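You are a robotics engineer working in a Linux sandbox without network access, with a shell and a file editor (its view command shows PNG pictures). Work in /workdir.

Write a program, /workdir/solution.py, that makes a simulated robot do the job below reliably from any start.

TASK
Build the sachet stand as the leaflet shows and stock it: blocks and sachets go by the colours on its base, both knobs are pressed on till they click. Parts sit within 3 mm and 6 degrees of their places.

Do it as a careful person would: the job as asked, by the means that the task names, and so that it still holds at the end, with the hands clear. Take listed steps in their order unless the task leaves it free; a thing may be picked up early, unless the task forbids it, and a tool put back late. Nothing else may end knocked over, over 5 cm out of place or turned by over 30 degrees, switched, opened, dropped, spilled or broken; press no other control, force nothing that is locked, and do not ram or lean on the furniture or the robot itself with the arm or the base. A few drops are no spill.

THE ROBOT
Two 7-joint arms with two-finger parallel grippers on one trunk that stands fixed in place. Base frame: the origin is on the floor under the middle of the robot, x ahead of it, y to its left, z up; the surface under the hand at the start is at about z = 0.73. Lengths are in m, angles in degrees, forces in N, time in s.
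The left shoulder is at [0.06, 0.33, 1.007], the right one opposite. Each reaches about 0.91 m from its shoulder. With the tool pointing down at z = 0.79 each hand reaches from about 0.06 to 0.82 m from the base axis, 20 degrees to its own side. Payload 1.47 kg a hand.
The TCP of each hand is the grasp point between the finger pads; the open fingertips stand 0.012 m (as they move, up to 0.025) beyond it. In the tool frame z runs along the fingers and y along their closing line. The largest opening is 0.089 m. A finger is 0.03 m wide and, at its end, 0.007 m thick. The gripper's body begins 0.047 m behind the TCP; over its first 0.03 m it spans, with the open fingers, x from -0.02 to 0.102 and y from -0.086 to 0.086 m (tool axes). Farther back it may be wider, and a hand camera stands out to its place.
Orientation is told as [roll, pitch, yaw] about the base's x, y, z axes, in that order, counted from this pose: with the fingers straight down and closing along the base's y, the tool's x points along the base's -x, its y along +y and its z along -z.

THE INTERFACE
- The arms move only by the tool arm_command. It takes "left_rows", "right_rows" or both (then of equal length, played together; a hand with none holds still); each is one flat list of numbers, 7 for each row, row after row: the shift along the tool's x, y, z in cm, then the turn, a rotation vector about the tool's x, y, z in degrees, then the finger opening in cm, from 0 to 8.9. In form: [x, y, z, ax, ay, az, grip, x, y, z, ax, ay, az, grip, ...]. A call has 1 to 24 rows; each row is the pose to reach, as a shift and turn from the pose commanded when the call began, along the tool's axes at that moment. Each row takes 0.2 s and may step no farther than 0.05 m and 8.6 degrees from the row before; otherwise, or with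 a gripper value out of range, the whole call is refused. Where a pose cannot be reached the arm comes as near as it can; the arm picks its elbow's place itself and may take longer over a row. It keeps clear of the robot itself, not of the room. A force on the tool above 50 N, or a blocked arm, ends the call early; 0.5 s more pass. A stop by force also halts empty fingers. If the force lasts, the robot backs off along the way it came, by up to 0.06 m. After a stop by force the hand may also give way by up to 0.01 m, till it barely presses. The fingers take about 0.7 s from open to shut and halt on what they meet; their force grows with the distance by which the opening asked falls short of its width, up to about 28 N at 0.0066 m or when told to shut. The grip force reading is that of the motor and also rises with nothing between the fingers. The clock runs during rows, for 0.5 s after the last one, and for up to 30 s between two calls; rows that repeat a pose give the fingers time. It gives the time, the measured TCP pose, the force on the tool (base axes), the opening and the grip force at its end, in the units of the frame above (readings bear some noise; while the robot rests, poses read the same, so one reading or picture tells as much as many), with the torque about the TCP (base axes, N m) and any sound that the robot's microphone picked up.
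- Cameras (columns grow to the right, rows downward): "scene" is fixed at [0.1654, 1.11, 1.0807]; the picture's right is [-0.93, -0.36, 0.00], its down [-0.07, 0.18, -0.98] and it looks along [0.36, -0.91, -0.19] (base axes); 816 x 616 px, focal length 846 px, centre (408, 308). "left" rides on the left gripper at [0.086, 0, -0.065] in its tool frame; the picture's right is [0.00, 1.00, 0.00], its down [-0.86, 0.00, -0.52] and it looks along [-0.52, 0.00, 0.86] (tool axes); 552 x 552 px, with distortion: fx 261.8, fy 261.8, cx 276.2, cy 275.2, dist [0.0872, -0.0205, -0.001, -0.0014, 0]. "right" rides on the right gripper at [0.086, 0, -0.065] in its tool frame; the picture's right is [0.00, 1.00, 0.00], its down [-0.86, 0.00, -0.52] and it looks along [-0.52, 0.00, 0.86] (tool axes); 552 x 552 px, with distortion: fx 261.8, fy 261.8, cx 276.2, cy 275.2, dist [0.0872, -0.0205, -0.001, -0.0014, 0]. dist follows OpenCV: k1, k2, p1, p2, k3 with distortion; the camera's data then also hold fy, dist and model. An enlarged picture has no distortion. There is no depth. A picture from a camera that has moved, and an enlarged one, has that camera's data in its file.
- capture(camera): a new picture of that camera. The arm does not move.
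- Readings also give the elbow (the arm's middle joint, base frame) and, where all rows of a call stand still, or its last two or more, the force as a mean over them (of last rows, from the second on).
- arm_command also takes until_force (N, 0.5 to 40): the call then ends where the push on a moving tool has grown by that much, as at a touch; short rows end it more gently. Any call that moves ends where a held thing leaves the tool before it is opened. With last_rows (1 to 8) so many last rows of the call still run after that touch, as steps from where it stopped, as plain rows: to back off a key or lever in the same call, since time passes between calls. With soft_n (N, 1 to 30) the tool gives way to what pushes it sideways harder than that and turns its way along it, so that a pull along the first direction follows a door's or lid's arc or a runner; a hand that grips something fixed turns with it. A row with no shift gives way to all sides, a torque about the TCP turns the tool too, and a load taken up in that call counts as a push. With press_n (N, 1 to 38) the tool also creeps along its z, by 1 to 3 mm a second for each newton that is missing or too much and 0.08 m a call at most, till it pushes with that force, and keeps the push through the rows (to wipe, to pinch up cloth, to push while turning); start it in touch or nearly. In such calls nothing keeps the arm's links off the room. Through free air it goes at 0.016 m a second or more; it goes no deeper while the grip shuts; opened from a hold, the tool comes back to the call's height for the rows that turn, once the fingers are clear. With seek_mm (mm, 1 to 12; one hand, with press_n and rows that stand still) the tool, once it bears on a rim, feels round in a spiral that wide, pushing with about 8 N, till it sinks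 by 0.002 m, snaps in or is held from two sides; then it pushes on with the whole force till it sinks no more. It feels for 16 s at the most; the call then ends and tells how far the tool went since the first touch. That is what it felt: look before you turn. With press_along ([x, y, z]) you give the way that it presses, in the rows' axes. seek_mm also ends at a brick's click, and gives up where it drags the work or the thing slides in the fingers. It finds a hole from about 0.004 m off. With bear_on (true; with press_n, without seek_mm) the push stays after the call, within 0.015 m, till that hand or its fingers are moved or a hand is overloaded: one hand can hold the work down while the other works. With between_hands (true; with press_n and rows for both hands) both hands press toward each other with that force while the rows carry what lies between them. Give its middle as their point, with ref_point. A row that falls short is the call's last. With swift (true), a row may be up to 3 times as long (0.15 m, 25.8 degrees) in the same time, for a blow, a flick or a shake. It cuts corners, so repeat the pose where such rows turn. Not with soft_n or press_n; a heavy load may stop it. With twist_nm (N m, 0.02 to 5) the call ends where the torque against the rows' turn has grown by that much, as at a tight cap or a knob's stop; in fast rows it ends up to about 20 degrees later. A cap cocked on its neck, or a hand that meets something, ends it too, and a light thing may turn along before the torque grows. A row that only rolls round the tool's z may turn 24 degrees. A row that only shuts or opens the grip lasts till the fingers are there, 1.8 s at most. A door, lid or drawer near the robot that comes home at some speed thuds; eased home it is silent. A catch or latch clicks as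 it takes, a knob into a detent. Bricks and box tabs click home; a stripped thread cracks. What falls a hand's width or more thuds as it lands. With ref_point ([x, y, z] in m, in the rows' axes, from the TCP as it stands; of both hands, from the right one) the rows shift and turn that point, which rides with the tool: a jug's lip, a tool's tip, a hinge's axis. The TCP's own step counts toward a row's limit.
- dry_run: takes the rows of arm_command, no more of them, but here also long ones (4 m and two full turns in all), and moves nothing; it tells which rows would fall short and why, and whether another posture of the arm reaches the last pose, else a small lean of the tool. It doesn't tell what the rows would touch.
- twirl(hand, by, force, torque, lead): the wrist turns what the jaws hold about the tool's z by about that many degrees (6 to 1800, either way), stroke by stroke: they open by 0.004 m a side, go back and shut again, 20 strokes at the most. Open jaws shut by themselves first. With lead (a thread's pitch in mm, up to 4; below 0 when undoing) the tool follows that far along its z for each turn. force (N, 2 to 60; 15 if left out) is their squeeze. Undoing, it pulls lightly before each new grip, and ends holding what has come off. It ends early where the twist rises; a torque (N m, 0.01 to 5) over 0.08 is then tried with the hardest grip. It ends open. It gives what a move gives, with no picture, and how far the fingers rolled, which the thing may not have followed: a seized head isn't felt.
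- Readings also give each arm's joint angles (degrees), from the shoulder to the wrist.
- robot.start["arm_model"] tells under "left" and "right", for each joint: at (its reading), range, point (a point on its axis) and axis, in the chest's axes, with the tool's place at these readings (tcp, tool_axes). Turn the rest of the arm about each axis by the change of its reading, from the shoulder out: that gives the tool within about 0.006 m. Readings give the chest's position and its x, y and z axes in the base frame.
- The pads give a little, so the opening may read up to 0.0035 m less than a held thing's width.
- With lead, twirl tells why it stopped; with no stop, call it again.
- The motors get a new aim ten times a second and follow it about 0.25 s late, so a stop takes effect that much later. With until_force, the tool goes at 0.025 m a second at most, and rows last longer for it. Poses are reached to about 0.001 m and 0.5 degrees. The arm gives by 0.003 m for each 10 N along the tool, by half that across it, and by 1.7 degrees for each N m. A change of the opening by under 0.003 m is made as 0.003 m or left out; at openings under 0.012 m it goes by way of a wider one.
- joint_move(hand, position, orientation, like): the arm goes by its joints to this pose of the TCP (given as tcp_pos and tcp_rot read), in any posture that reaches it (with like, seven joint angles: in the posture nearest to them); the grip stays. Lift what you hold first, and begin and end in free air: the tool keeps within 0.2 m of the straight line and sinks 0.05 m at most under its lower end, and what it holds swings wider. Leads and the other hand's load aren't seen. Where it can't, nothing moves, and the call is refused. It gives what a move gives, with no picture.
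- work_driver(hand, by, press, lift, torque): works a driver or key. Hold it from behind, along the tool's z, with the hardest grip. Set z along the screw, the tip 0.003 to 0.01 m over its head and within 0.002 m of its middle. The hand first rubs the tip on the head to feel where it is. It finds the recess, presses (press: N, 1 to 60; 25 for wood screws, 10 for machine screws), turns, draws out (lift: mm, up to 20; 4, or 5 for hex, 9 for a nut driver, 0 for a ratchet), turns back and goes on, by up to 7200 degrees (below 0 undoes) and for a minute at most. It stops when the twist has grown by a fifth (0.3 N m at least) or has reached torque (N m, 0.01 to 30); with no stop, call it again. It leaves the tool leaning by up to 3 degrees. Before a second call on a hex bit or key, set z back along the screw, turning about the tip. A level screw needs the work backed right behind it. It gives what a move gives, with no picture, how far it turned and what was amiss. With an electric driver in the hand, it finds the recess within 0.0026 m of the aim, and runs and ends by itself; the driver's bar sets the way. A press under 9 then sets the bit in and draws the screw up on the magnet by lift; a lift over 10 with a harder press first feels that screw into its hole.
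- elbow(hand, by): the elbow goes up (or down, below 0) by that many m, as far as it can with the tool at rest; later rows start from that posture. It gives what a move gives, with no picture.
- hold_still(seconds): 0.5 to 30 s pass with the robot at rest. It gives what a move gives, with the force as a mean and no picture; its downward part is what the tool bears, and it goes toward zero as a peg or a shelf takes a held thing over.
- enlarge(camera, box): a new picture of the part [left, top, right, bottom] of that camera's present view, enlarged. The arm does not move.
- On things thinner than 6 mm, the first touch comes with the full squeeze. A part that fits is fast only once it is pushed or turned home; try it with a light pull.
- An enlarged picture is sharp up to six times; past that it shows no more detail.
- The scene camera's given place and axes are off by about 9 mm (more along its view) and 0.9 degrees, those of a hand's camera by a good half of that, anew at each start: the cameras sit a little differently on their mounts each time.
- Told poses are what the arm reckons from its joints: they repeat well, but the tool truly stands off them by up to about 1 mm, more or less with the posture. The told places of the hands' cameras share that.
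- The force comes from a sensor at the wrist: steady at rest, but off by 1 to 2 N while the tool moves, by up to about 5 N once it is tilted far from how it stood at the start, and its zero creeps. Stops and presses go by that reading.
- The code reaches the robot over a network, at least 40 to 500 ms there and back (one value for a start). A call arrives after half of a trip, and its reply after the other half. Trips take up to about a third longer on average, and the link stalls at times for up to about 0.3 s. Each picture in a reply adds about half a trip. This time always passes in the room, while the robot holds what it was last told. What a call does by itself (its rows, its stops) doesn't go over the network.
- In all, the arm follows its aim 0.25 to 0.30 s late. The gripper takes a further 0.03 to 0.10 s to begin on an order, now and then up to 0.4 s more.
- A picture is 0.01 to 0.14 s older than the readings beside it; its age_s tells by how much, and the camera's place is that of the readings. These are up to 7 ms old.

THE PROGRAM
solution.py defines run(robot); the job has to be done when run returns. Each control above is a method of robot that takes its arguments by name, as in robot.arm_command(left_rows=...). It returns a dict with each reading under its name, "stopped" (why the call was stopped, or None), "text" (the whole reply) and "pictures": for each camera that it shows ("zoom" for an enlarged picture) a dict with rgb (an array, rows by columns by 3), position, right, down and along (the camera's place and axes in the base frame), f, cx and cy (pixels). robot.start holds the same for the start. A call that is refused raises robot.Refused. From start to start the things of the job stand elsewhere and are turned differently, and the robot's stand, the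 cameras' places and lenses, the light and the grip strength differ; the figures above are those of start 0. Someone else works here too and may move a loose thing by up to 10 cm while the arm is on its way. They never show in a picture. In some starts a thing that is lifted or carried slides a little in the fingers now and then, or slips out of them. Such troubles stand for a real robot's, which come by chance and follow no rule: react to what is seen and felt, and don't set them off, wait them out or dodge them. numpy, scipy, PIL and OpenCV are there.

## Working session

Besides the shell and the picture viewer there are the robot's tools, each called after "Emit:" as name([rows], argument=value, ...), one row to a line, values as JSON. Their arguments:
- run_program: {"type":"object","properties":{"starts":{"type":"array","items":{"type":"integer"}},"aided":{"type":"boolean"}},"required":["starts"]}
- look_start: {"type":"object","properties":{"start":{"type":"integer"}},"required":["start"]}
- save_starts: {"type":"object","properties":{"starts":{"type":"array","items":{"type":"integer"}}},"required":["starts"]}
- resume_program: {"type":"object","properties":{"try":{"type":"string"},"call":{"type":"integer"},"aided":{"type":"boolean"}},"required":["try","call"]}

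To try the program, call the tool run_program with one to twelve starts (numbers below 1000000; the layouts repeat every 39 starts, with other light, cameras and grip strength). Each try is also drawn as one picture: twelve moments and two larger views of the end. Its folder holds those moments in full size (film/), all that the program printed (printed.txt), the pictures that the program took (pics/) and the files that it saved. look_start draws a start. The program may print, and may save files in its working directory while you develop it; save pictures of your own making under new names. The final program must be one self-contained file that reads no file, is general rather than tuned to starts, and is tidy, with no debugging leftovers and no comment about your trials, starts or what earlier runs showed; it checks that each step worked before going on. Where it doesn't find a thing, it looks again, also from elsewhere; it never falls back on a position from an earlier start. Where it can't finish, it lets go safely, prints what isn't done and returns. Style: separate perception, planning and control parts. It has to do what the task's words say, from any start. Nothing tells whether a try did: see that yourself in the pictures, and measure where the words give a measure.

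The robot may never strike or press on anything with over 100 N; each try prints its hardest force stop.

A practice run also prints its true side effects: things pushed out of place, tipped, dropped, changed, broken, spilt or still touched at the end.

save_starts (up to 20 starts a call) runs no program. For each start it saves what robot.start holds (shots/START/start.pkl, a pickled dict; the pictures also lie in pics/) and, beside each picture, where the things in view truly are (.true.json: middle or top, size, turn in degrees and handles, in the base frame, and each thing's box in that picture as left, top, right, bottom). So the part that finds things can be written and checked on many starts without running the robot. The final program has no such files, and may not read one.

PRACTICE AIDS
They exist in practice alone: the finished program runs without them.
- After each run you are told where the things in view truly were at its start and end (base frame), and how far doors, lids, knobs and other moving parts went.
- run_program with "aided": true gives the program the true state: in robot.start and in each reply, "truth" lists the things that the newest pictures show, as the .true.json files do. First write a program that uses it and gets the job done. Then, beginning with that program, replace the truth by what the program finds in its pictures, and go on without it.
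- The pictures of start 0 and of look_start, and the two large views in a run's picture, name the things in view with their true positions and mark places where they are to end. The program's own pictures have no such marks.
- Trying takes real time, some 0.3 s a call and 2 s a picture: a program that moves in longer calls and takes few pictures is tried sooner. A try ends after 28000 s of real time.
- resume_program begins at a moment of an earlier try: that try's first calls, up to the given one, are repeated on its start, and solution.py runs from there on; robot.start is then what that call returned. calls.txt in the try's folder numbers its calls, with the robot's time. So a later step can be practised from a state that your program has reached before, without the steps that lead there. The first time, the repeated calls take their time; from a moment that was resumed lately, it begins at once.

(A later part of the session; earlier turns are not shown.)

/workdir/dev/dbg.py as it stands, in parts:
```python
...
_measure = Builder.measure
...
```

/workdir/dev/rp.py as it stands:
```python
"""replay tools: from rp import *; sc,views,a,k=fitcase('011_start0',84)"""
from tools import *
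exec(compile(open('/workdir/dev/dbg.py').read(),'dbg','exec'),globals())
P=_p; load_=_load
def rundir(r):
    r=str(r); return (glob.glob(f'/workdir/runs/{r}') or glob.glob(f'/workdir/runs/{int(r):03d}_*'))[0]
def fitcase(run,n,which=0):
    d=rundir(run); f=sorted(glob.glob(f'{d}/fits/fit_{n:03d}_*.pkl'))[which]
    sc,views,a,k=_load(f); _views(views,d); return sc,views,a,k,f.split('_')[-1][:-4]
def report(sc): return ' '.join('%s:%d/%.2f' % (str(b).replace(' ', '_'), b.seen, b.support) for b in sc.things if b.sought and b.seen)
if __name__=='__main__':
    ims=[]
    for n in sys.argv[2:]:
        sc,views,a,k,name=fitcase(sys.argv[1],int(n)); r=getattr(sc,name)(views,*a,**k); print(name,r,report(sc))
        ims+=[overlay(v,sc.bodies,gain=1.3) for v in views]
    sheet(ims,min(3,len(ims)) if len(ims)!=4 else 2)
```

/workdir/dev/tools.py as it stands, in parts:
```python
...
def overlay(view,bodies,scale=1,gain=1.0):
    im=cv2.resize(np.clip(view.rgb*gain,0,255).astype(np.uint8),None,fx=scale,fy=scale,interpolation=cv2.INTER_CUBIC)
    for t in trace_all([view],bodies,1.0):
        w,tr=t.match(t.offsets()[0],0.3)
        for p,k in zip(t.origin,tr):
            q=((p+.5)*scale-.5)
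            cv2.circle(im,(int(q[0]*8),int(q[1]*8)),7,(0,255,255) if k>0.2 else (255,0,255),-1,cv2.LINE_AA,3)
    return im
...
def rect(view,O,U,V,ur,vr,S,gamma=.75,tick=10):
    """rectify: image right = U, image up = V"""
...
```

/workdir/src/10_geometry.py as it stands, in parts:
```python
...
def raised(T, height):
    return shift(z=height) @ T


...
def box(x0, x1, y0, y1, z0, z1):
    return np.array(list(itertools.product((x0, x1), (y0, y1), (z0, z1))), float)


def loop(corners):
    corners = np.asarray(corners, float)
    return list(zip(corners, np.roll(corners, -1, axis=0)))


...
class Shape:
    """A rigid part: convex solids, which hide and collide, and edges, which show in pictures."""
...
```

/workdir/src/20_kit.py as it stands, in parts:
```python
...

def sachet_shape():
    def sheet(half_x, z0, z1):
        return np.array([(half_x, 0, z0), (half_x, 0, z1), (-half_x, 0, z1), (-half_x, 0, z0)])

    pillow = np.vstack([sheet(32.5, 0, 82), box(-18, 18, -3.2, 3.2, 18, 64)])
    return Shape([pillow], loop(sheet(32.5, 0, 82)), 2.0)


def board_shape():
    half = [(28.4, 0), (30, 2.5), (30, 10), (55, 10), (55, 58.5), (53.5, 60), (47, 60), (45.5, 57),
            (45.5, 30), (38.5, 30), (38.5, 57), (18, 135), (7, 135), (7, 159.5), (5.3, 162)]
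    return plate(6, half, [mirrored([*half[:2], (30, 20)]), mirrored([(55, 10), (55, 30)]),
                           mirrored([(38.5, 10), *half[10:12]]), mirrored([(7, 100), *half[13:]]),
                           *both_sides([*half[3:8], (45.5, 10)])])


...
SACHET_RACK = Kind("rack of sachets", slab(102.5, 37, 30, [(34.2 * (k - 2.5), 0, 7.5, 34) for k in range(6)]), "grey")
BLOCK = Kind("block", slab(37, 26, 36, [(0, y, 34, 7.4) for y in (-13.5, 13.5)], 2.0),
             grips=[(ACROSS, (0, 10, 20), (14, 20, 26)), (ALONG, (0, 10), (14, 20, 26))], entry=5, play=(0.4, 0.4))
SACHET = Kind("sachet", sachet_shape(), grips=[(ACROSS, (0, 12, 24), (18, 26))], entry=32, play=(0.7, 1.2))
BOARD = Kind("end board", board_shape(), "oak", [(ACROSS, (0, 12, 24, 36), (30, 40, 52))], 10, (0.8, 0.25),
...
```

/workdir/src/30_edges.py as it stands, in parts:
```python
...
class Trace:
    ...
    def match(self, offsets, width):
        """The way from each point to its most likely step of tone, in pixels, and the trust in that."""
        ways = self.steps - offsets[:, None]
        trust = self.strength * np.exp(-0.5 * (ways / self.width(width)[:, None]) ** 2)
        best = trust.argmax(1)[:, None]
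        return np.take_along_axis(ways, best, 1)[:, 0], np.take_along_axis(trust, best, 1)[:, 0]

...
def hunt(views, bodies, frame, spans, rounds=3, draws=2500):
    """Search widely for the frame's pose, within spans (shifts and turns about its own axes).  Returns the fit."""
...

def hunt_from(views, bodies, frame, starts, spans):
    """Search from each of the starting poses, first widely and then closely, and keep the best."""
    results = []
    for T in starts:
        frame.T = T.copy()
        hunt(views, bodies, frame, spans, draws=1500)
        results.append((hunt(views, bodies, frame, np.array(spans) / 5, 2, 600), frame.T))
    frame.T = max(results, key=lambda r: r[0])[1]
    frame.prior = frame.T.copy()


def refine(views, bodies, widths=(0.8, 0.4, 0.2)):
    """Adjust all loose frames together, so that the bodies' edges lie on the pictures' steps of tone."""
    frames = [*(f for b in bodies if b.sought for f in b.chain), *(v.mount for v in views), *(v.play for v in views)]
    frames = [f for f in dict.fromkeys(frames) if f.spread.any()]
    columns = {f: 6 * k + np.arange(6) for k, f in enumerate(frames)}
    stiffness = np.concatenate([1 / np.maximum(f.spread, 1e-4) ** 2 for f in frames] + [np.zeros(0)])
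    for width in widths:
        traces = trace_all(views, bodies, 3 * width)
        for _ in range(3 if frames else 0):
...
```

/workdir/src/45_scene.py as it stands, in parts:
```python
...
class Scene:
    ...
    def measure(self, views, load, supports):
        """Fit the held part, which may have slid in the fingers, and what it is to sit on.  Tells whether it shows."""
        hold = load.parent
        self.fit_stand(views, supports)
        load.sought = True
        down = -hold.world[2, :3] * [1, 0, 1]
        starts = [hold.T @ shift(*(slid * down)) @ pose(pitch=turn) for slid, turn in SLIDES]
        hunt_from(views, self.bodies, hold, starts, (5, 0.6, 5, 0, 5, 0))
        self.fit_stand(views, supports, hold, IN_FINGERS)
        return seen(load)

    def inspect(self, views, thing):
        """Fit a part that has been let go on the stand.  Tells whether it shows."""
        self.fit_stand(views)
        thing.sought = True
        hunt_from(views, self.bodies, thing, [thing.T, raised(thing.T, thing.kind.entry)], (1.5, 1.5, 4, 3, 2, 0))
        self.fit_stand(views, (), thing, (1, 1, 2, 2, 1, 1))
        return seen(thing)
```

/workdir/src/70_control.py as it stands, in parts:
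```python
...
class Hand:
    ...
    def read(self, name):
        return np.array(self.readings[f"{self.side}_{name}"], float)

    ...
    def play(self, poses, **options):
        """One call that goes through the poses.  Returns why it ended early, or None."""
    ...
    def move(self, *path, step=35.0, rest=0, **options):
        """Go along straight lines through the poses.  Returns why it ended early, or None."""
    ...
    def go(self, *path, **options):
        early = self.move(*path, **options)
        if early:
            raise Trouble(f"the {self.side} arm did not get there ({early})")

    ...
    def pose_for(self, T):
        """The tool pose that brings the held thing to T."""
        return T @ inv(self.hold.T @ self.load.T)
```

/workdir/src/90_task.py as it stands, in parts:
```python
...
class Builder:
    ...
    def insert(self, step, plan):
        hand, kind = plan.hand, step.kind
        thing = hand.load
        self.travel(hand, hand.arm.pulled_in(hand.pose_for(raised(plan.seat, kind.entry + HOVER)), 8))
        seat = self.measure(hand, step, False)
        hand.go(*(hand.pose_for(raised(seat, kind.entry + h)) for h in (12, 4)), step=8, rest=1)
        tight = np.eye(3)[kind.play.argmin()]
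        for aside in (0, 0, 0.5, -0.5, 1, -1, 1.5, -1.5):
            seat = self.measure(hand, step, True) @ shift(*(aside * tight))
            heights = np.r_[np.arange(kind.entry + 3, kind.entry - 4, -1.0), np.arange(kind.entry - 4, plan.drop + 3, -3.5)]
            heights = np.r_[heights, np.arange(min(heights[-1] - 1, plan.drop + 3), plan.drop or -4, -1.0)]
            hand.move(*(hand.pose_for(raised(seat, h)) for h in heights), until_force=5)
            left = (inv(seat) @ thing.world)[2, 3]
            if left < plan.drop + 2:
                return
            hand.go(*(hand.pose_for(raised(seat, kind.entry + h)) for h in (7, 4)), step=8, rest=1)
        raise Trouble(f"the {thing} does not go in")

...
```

```bash
cd /workdir && cat > dev/log.sh <<'E'
#!/bin/bash
# compact view of a run's prints: log.sh RUN[_startS] [from] [to]
f=$(ls -d /workdir/runs/$1*/ | head -1)printed.txt
sed -e 's/stopped in row \([0-9]*\) ([a-z]* hand): the force on the tool chang.*/STOP \1/' -e 's/ err \[[^]]*\]//' -e 's/ T \[[^]]*\]//' -e 's/ in parent $//' -e 's/^   *//' $f | awk -v a=${2:-0} -v b=${3:-99999} '{ if (match($0,/(#|fit_)[0-9]+/)) {s=substr($0,RSTART,RLENGTH); gsub(/[^0-9]/,"",s); n=s+0} if (n>=a && n<=b) print }' | cut -c1-220
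E
chmod +x dev/log.sh; dev/log.sh 012 95 245 | grep -v '^at ('
```

```text
fit_095_measure 0.8s base:824/0.89 green_block:1341/0.77 True
miss (-2.7 -1.5 7.5 | -0.3 0.4 -0.2) hold (-7.3 -2.0 13.8 | -0.2 3.5 -0.1) base (587.1 38.3 729.4 | -0.0 0.2 97.5)
#96 146s r [581.7 101.7 790.1] F [-0.4, -0.3, 0.9] w 0.074 STOP 10
fit_101_measure 0.8s base:823/0.87 green_block:1277/0.97 True
miss (0.4 1.8 11.1 | 0.6 0.1 0.2) hold (-5.4 -0.5 12.4 | -0.1 4.0 -0.0) base (587.1 38.2 729.6 | 0.0 0.1 97.5)
#102 151s r [580.8 101.3 790. ] F [-0.8, -0.2, 0.3] w 0.074 STOP 9
fit_107_measure 0.7s base:816/0.87 green_block:1284/0.99 True
miss (-0.9 -0.2 9.0 | -0.1 0.0 -0.2) hold (-5.4 -0.6 12.3 | -0.1 4.0 0.0) base (587.0 38.4 729.5 | 0.0 0.1 97.5)
#108 157s r [579.7 100.6 785.1] F [-0.9, -0.1, 0.3] w 0.074 STOP 12
fit_112_inspect 0.2s base:339/0.88 green_block:661/0.98 True
fitted: green block
== #112 160s blue sachet right tilt 0 bite 26 at 0 open 24/18 drop 0 cost 0.8 (0.1s)
fit_114_locate 0.1s rack_of_sachets:298/0.98 green_sachet:76/0.25 blue_sachet:62/0.61 red_sachet:88/0.27 green_sachet:14/1.00 True
fit_116_locate 0.1s rack_of_sachets:269/0.94 green_sachet:52/0.73 blue_sachet:62/0.61 red_sachet:70/0.67 green_sachet:15/0.93 True
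#117 168s r [ 646.2 -236.3  814.3] F [-0.6, -0.1, -0.1] w 0.0248  
#119 172s r [ 646.5 -235.9  851. ] F [-0.3, 0.1, -0.4] w 0.0064  
fit_122_measure 0.2s base:162/0.67 blue_sachet:202/0.95 blue_block:545/0.66 True
miss (-2.4 1.5 51.1 | 0.6 -0.5 0.4) hold (1.7 -0.2 3.8 | -0.2 -0.3 -0.3) base (587.0 39.0 730.2 | 0.0 -0.1 97.5)
fit_127_measure 0.4s base:392/0.83 blue_sachet:382/0.90 blue_block:972/0.92 True
miss (-0.1 -0.1 37.3 | 0.1 -0.1 -0.1) hold (1.0 -0.2 3.0 | -0.3 -0.3 -0.4) base (586.7 38.9 729.4 | -0.0 -0.0 97.5)
#128 184s r [592.3 -14.  825.4] F [-0.3, -0.3, 2.1] w 0.0064  
fit_132_inspect 0.1s base:162/0.79 blue_sachet:137/0.98 True
fitted: blue sachet
== #132 186s blue sachet right tilt 0 bite 26 at 0 open 24/13 drop 0 cost 0.9 (0.0s)
fit_134_locate 0.1s rack_of_sachets:300/0.97 red_sachet:17/0.53 green_sachet:80/0.45 blue_sachet:62/0.69 red_sachet:88/0.30 True
fit_136_locate 0.1s rack_of_sachets:292/0.96 red_sachet:27/0.52 green_sachet:50/0.72 blue_sachet:62/0.65 red_sachet:71/0.65 True
#137 197s r [ 545.6 -235.3  815.7] F [-0.3, 0.0, -0.1] w 0.024  
#139 201s r [ 544.9 -235.3  852. ] F [-0.4, 0.2, -0.4] w 0.0064  
fit_143_measure 0.2s base:132/0.94 blue_sachet:167/0.97 blue_block:348/0.99 True
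miss (-0.4 0.1 55.3 | 0.3 0.4 -0.1) hold (-1.0 -0.8 1.4 | -0.0 0.6 -0.3) base (586.8 39.0 729.8 | -0.0 -0.0 97.5)
fit_148_measure 0.4s base:378/0.86 blue_sachet:289/0.98 blue_block:718/0.95 True
miss (-0.9 -0.4 36.3 | -0.3 0.3 0.2) hold (-1.0 -0.6 1.4 | 0.0 0.6 -0.5) base (586.8 38.9 729.5 | -0.0 -0.0 97.5)
#149 216s r [598.1 -40.5 826.6] F [-0.4, -0.1, 0.7] w 0.0064 STOP 22
fit_153_inspect 0.1s base:194/0.80 blue_sachet:121/0.98 True
fitted: blue sachet
== #153 218s red sachet right tilt 0 bite 26 at 0 open 24/18 drop 0 cost 0.9 (0.0s)
fit_155_locate 0.1s rack_of_sachets:341/0.98 green_sachet:18/0.22 red_sachet:62/0.50 green_sachet:88/0.12 True
fit_157_locate 0.1s rack_of_sachets:336/0.92 green_sachet:25/0.24 red_sachet:62/0.66 green_sachet:72/0.17 True
#158 229s r [ 613.  -235.5  815.3] F [-0.5, 0.2, 0.0] w 0.024  
#160 232s r [ 613.2 -235.9  851.5] F [-0.6, 0.0, -0.3] w 0.0064  
fit_163_measure 0.2s base:102/0.85 red_sachet:201/0.82 red_block:555/0.89 True
miss (0.1 0.0 59.3 | -0.4 0.0 0.5) hold (0.2 -0.1 -1.4 | 0.3 0.1 -0.2) base (587.2 40.3 729.9 | -0.0 -0.0 97.6)
fit_168_measure 0.4s base:315/0.77 red_sachet:375/0.83 red_block:900/0.95 True
miss (-0.4 -0.6 35.6 | -0.4 0.2 -0.0) hold (-0.4 -0.1 -1.2 | 0.3 0.3 -0.3) base (587.1 39.9 729.9 | 0.0 -0.1 97.2)
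#169 244s r [584.6  52.6 826.7] F [0.0, 0.1, 0.2] w 0.0064 STOP 17
fit_174_measure 0.4s base:315/0.79 red_sachet:383/0.85 red_block:894/0.96 True
miss (-0.0 -0.0 32.2 | -0.1 -0.2 -0.1) hold (-0.3 0.1 2.7 | 0.5 0.2 -0.3) base (586.9 39.9 729.9 | 0.0 -0.0 97.2)
#175 252s r [584.   52.4 826.5] F [-0.6, -0.2, 3.1] w 0.0064  
fit_179_inspect 0.1s base:135/0.88 red_sachet:137/0.96 True
fitted: red sachet
== #179 255s red sachet right tilt 0 bite 26 at 0 open 24/13 drop 0 cost 1.0 (0.0s)
fit_181_locate 0.1s rack_of_sachets:256/0.99 green_sachet:17/0.24 red_sachet:62/0.55 True
fit_183_locate 0.1s rack_of_sachets:256/0.99 green_sachet:26/0.15 red_sachet:62/0.63 True
#184 263s r [ 511.8 -235.4  816. ] F [-0.5, 0.3, 0.1] w 0.024  
#186 266s r [ 511.3 -235.7  852.1] F [-0.5, -0.1, -0.2] w 0.0064  
fit_189_measure 0.2s base:95/0.71 red_sachet:164/0.87 red_block:347/0.97 True
miss (-0.6 -0.6 48.3 | -0.3 0.5 1.1) hold (-0.6 -0.6 7.4 | 0.5 0.3 -0.4) base (587.3 39.9 729.9 | -0.0 0.0 97.9)
fit_194_measure 0.4s base:300/0.72 red_sachet:295/0.89 red_block:727/0.99 True
miss (-0.0 -0.4 36.0 | -0.3 -0.1 -0.3) hold (-0.8 -0.5 7.6 | 0.6 0.2 -0.4) base (587.4 40.0 730.1 | -0.0 -0.0 97.7)
#195 278s r [588.2  25.6 828.3] F [-0.3, 0.2, -0.3] w 0.0064  
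fit_199_inspect 0.1s base:139/0.84 red_sachet:120/0.95 True
fitted: red sachet
== #199 281s green sachet right tilt 10 bite 26 at 7 open 24/18 drop 0 cost 1.4 (0.0s)
fit_201_locate 0.1s rack_of_sachets:244/0.98 green_sachet:34/0.65 True
fit_203_locate 0.0s rack_of_sachets:242/0.98 green_sachet:34/0.62 True
#204 290s r [ 678.6 -243.7  817.6] F [-0.7, -0.3, -0.1] w 0.024  
#206 293s r [ 678.9 -243.4  853.8] F [-0.6, -0.2, -0.2] w 0.0064  
fit_209_measure 0.2s base:161/0.92 green_sachet:183/0.92 green_block:492/0.98 True
miss (-0.5 -1.0 55.5 | 0.1 0.1 0.2) hold (-0.2 -0.5 1.2 | -0.0 -0.1 -0.2) base (587.3 39.3 729.8 | -0.0 0.0 97.6)
fit_214_measure 0.4s base:607/0.92 green_sachet:342/0.93 green_block:883/0.97 True
miss (-1.0 0.1 35.6 | 0.2 0.4 0.4) hold (-0.5 -0.4 1.4 | -0.2 0.2 -0.5) base (587.0 39.1 729.6 | -0.0 -0.0 97.6)
#215 306s r [568.8 117.6 828.7] F [-0.4, -0.1, 0.7] w 0.0064 STOP 22
fit_219_inspect 0.1s base:314/0.91 green_sachet:105/0.93 True
fitted: green sachet
== #219 309s green sachet right tilt 5 bite 18 at 4 open 24/13 drop 0 cost 1.7 (0.1s)
fit_221_locate 0.1s rack_of_sachets:358/0.96 green_sachet:34/0.62 True
fit_223_locate 0.1s rack_of_sachets:366/0.88 green_sachet:61/0.64 True
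#224 317s r [ 575.9 -240.1  824.4] F [-0.3, -0.1, -0.1] w 0.024  
#226 321s r [ 576.9 -240.5  860.5] F [-0.4, 0.1, 0.0] w 0.0052  
fit_229_measure 0.2s base:148/0.94 green_sachet:152/0.85 green_block:373/0.99 True
miss (3.0 -1.3 54.9 | -0.4 -2.0 0.1) hold (0.7 -0.6 2.2 | 0.1 -2.1 -0.1) base (587.4 39.4 729.7 | -0.0 0.0 97.7)
fit_234_measure 0.4s base:515/0.88 green_sachet:278/0.90 green_block:778/0.97 True
miss (-0.6 0.4 38.2 | -0.0 0.0 0.2) hold (0.6 -0.6 0.3 | 0.1 -2.0 -0.3) base (587.2 39.5 729.7 | -0.0 0.0 97.8)
#235 331s r [574.4  91.  865.3] F [-0.3, 0.5, 1.1] w 0.0052 STOP 10
fit_240_measure 0.4s base:524/0.90 green_sachet:258/0.92 green_block:774/0.98 True
miss (-0.1 -0.3 28.3 | 0.1 0.1 -0.2) hold (-0.3 -0.5 7.6 | -0.1 -1.9 -0.1) base (587.3 39.4 729.7 | -0.0 0.0 97.8)
#241 336s r [575.   90.2 864.8] F [-0.5, 0.3, 0.8] w 0.0052 STOP 12
```

```bash
cd /workdir && dev/log.sh 012 74 95 | grep -v '^at ('; python3 dev/rp.py 12 234 229
```

```text
== #74 0s green block right tilt 20 bite 26 at 0 open 89/86 drop 0 cost 3.8 (0.3s)
fit_076_locate 0.1s green_block:294/1.00 True
fit_078_locate 0.1s green_block:357/0.96 True
#79 128s r [715.3 -61.7 760.8] F [-0.8, -0.1, 0.0] w 0.0888  
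#81 132s r [715.4 -61.7 780.9] F [-0.7, -0.4, -0.5] w 0.074  
fit_084_measure 0.4s base:327/0.86 green_block:645/0.95 True
miss (0.1 -1.0 21.6 | 0.6 -1.0 -0.5) hold (-3.0 -0.7 7.4 | -1.0 0.6 0.0) base (586.9 38.2 729.6 | 0.0 0.1 97.5)
fit_089_measure 0.7s base:690/0.88 green_block:1256/0.95 True
miss (-0.2 1.6 4.1 | 3.3 0.4 0.4) hold (-5.3 -0.5 12.3 | -0.2 3.9 -0.1) base (586.9 38.1 729.5 | 0.0 0.2 97.5)
#90 140s r [579.7 101.1 789.9] F [-0.8, -0.2, 0.6] w 0.074 STOP 8
fit_095_measure 0.8s base:824/0.89 green_block:1341/0.77 True
miss (-2.7 -1.5 7.5 | -0.3 0.4 -0.2) hold (-7.3 -2.0 13.8 | -0.2 3.5 -0.1) base (587.1 38.3 729.4 | -0.0 0.2 97.5)
measure True base:515/0.88 green_sachet:278/0.90 green_block:778/0.97
measure True base:148/0.94 green_sachet:152/0.85 green_block:373/0.99
```

View /workdir/tmp/m.png

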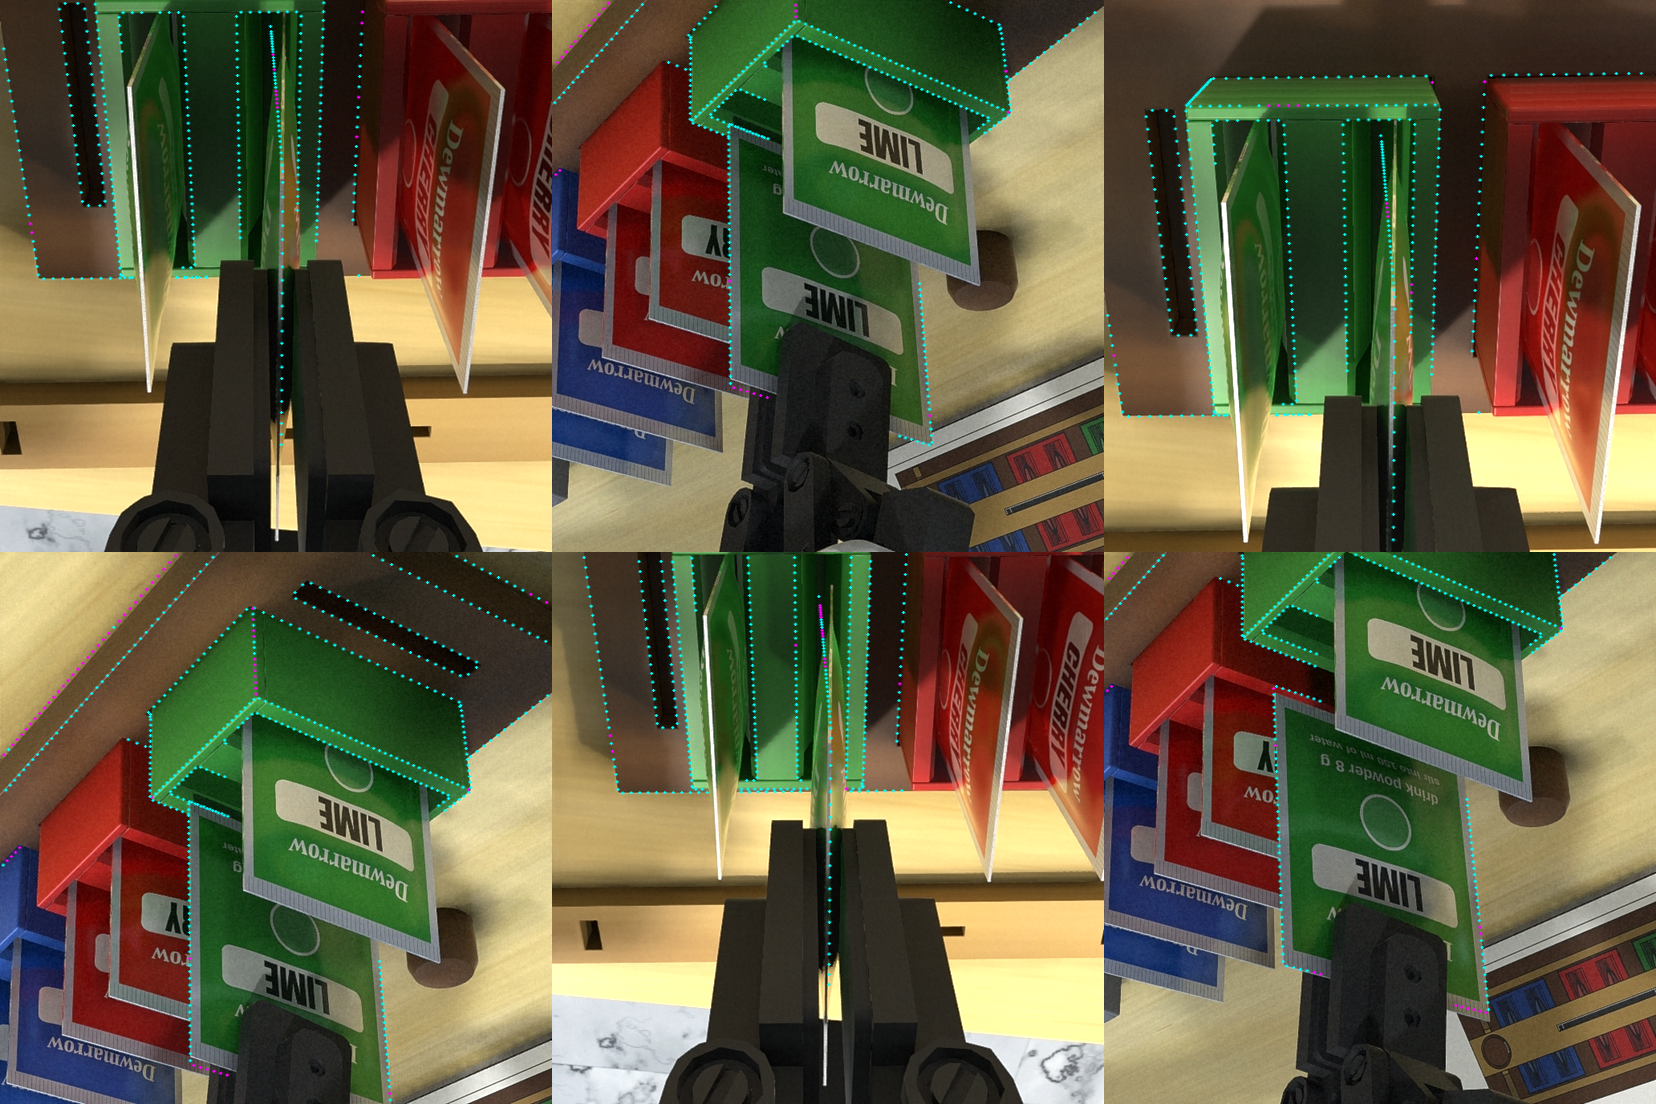

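```bash
cd /workdir && cat > dev/t13.py <<'E'
from rp import *
ims=[]
for n,i in ((122,1),(209,1),(163,1)):
    sc,views,a,k,name=fitcase(12,n); sc.measure(views,*a); W=a[0].world; v=views[i]
    ims.append(rect(v,W[:3,3],W[:3,0],W[:3,2],(-42,42),(-8,94),6,tick=10))
sc,views,a,k,name=fitcase(12,95); print(P(a[0].parent.T)); sc.measure(views,*a); print(report(sc),P(a[0].parent.T),[P(v.play.T) for v in views])
ims+=[overlay(v,sc.bodies,gain=1.3) for v in views[:3]]
sheet(ims,3)
E
python3 dev/t13.py
```

```text
(-5.3 -0.5 12.3 | -0.2 3.9 -0.1)
base:824/0.89 green_block:1341/0.77 (-7.3 -2.0 13.8 | -0.2 3.5 -0.1) ['(0.0 0.0 0.0 | 0.0 0.0 0.0)', '(-0.2 0.4 0.3 | -0.1 -0.0 0.0)', '(0.0 0.0 0.0 | 0.0 0.0 0.0)', '(-0.3 0.3 0.2 | -0.1 -0.0 0.0)']
```

View /workdir/tmp/m.png

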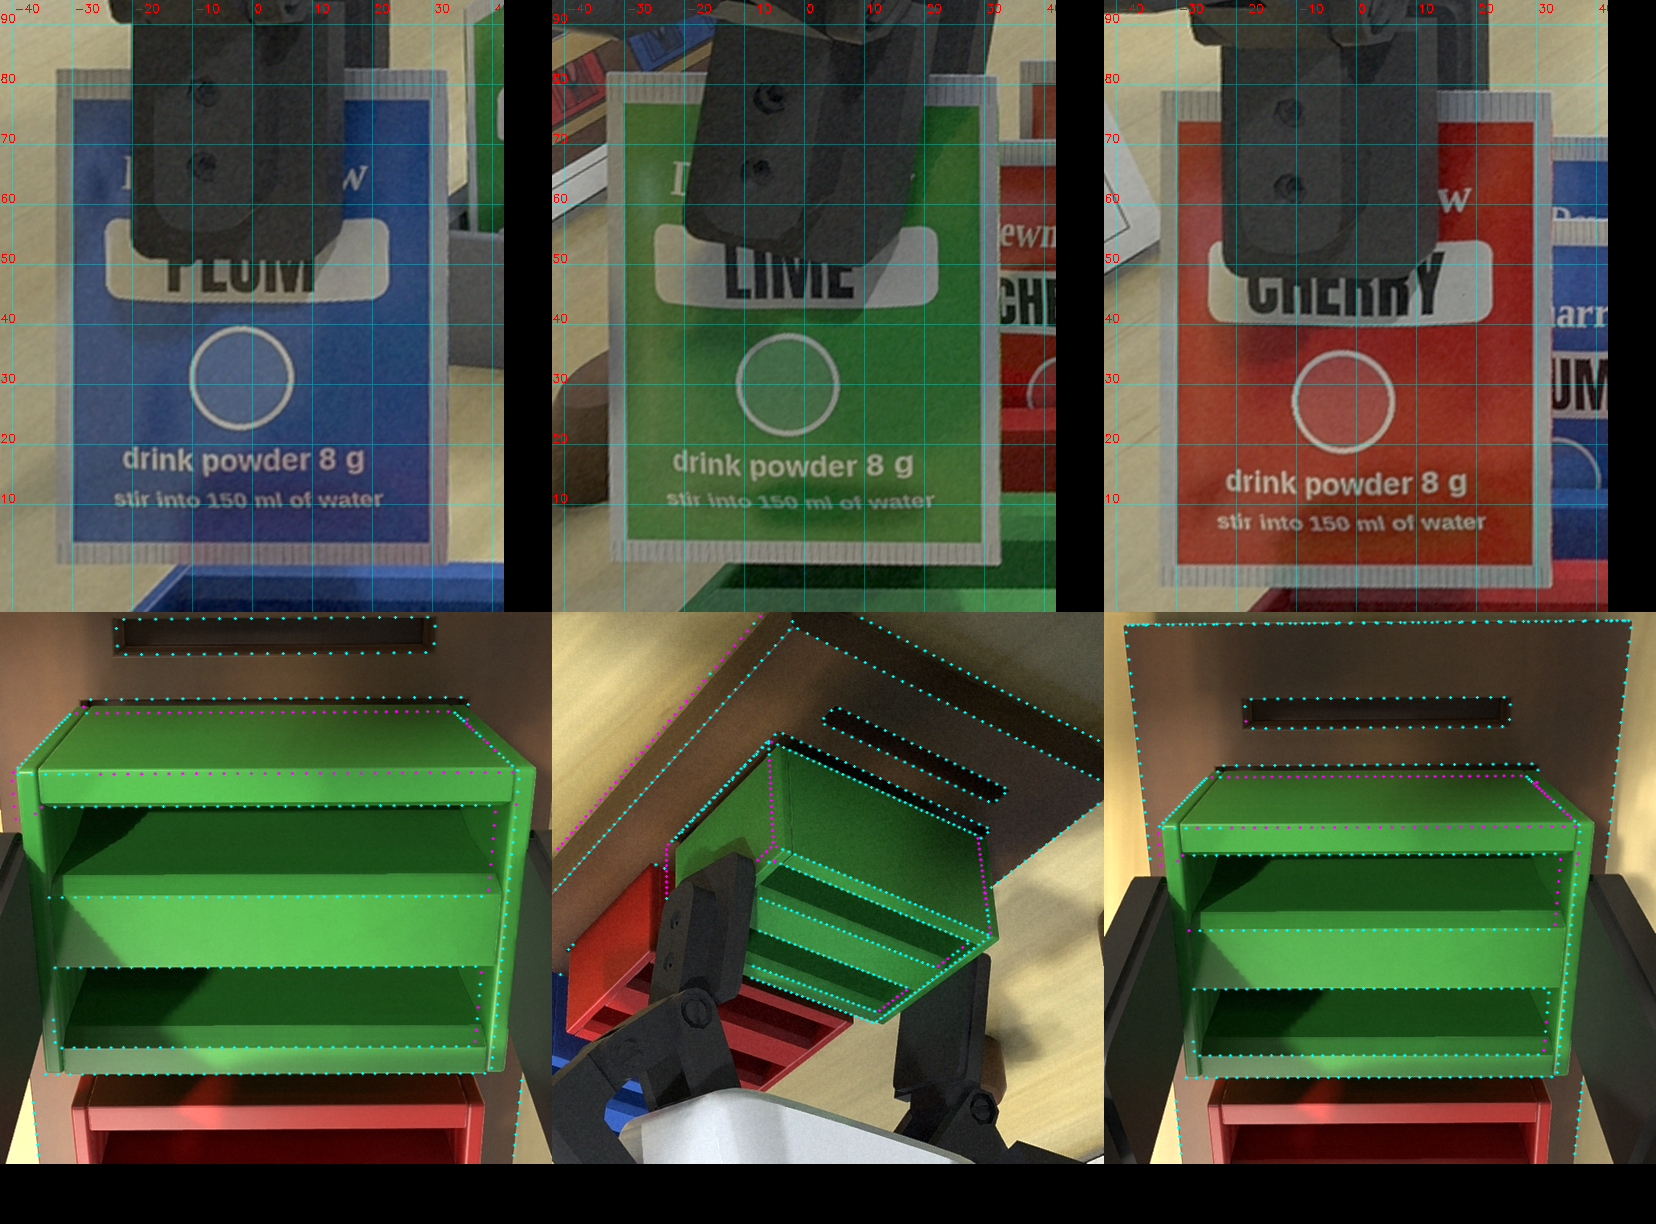

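```bash
cd /workdir && python3 - <<'E'
p='src/30_edges.py'; s=open(p).read()
a=s.index('def hunt_from('); b=s.index('def refine(')
s=s[:a]+'''def hunt_from(views, bodies, frame, starts, wide, close):
    """Search widely from each of the starts and keep the best pose; the present one unless another is clearly better."""
    results = [(hunt(views, bodies, frame, close, 2, 900) + 0.03, frame.T)]
    for T in starts if results[0][0] < 0.72 else ():
        frame.T = T.copy()
        hunt(views, bodies, frame, wide, 2)
        results.append((hunt(views, bodies, frame, close, 2, 900), frame.T))
    print([round(float(r[0]),2) for r in results])
    frame.T = max(results, key=lambda r: r[0])[1]
    frame.prior = frame.T.copy()


'''+s[b:]
open(p,'w').write(s)
p='src/45_scene.py'; s=open(p).read()
s=s.replace("starts, (5, 0.6, 5, 0, 5, 0))","starts, (5, 0, 5, 0, 5, 0), (1, 0.7, 1, 0, 0.8, 0))")
s=s.replace("(1.5, 1.5, 4, 3, 2, 0))","(2, 2, 4, 4, 2, 0), (0.8, 0.8, 1, 1, 0, 0))")
open(p,'w').write(s)
p='src/20_kit.py'; s=open(p).read()
a=s.index('def sachet_shape'); b=s.index('def board_shape')
s=s[:a]+'''def sachet_shape():
    def sheet(half_x, y, z0, z1):
        return np.array([(half_x, y, z0), (half_x, y, z1), (-half_x, y, z1), (-half_x, y, z0)])

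    rim = sheet(32.5, 0, 0, 82)
    seals = [edge for y in (-0.6, 0.6) for edge in loop(sheet(29.7, y, 3.7, 77.1))]
    return Shape([np.vstack([rim, box(-16, 16, -3.2, 3.2, 20, 58)])], loop(rim) + seals, 2.0)


'''+s[b:]
s=s.replace("(0, 12, 24), (18, 26))], entry=32","(0, 12, 24), (23, 28))], entry=32")
open(p,'w').write(s)
p='src/58_leaflet.py'; s=open(p).read()
s=s.replace("for y in (-13.5, 13.5)]","for y in (13.5, -13.5)]")
open(p,'w').write(s)
p='src/90_task.py'; s=open(p).read()
s=s.replace("for h in (12, 4)), step=8, rest=1)","for h in (12, 4)), step=5, rest=1, until_force=6)").replace("hand.go(*(hand.pose_for(raised(seat, kind.entry + h)) for h in (12, 4))","hand.move(*(hand.pose_for(raised(seat, kind.entry + h)) for h in (12, 4))")
open(p,'w').write(s)
E
cat > dev/t12.py <<'E'
from rp import *
run=sys.argv[1]
for f in sorted(glob.glob(rundir(run)+'/fits/*_measure.pkl')):
    n=int(f.split('fit_')[1].split('_')[0])
    if len(sys.argv)>2 and not int(sys.argv[2])<=n<=int(sys.argv[3]): continue
    sc,views,a,k,name=fitcase(run,n); t=time.time()
    r=sc.measure(views,*a); print('  ',n,r,report(sc),P(a[0].parent.T),round(time.time()-t,1))
E
python3 dev/t12.py 12 0 250 | paste - -
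```

```text
[0.18, 0.27, 0.49, 0.28, 0.29, 0.31]	   84 True base:327/0.86 green_block:645/0.95 (-3.0 -0.7 7.4 | -1.0 0.6 0.0) 0.5
[0.19, 0.5, 0.5, 0.28, 0.5, 0.23]	   89 True base:690/0.88 green_block:1256/0.95 (-5.3 -0.5 12.3 | -0.2 3.9 -0.1) 0.8
[0.43, 0.39, 0.43, 0.23, 0.35, 0.35]	   95 True base:825/0.86 green_block:1280/0.83 (-7.0 0.2 13.5 | -0.1 3.7 0.1) 0.8
[0.49, 0.59, 0.31, 0.24, 0.26, 0.33]	   101 True base:823/0.87 green_block:1277/0.97 (-5.4 -0.5 12.4 | -0.1 4.0 -0.0) 0.8
[0.69, 0.66, 0.33, 0.24, 0.32, 0.36]	   107 True base:816/0.87 green_block:1284/0.99 (-5.4 -0.6 12.3 | -0.1 4.0 0.0) 0.7
[0.49, 0.59, 0.59, 0.46, 0.39, 0.38]	   122 True base:162/0.66 blue_sachet:451/0.95 blue_block:547/0.66 (1.5 -0.3 3.3 | -0.0 -0.4 0.1) 0.3
[0.57, 0.61, 0.58, 0.54, 0.37, 0.4]	   127 True base:392/0.83 blue_sachet:838/0.98 blue_block:978/0.92 (0.8 -0.4 0.5 | -0.2 -0.4 0.1) 0.6
[0.54, 0.56, 0.52, 0.42, 0.39, 0.37]	   143 True base:132/0.94 blue_sachet:382/0.99 blue_block:345/0.99 (-0.8 -0.1 1.7 | 0.8 0.2 0.2) 0.3
[0.6, 0.58, 0.53, 0.48, 0.37, 0.39]	   148 True base:378/0.86 blue_sachet:664/0.98 blue_block:717/0.96 (-0.8 -0.0 1.7 | 0.8 0.2 0.1) 0.6
[0.51, 0.51, 0.51, 0.45, 0.34, 0.38]	   163 True base:101/0.85 red_sachet:453/0.80 red_block:559/0.89 (-0.0 -0.3 -1.6 | 0.5 0.1 0.1) 0.3
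[0.58, 0.59, 0.59, 0.52, 0.4, 0.43]	   168 True base:313/0.79 red_sachet:852/0.93 red_block:900/0.95 (-0.4 -0.1 1.9 | 0.7 0.0 0.1) 0.7
[0.58, 0.6, 0.6, 0.53, 0.38, 0.43]	   174 True base:315/0.79 red_sachet:852/0.94 red_block:898/0.96 (-0.4 -0.1 2.0 | 0.7 0.0 0.1) 0.6
[0.49, 0.48, 0.49, 0.37, 0.35, 0.31]	   189 True base:96/0.69 red_sachet:383/0.95 red_block:332/1.00 (-0.5 0.1 2.5 | 1.4 -0.1 0.2) 0.3
[0.52, 0.53, 0.46, 0.43, 0.33, 0.36]	   194 True base:298/0.73 red_sachet:676/0.97 red_block:737/0.97 (-0.6 0.2 2.8 | 1.5 -0.2 0.1) 0.6
[0.54, 0.52, 0.48, 0.49, 0.35, 0.33]	   209 True base:161/0.92 green_sachet:411/0.92 green_block:492/0.98 (-0.2 -0.5 1.4 | -0.5 -0.0 -0.0) 0.3
[0.57, 0.54, 0.5, 0.53, 0.35, 0.3]	   214 True base:607/0.92 green_sachet:779/0.92 green_block:883/0.97 (-0.4 -0.5 1.5 | -0.5 -0.0 0.0) 0.6
[0.43, 0.46, 0.43, 0.43, 0.31, 0.37]	   229 True base:149/0.94 green_sachet:341/0.87 green_block:394/0.99 (0.6 -1.0 -0.4 | -0.0 -2.0 0.3) 0.3
[0.5, 0.47, 0.46, 0.44, 0.31, 0.33]	   234 True base:514/0.87 green_sachet:633/0.86 green_block:778/0.97 (0.1 -0.7 2.0 | 0.5 -2.2 0.4) 0.6
[0.49, 0.49, 0.46, 0.46, 0.32, 0.38]	   240 True base:523/0.90 green_sachet:634/0.87 green_block:770/0.98 (0.2 -1.0 -0.9 | -0.3 -1.6 0.2) 0.6
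[0.44, 0.4, 0.39, 0.39, 0.28, 0.34]	   246 True base:508/0.89 green_sachet:605/0.80 green_block:782/0.95 (-0.7 -1.1 7.4 | 0.4 -2.7 0.7) 0.6
```

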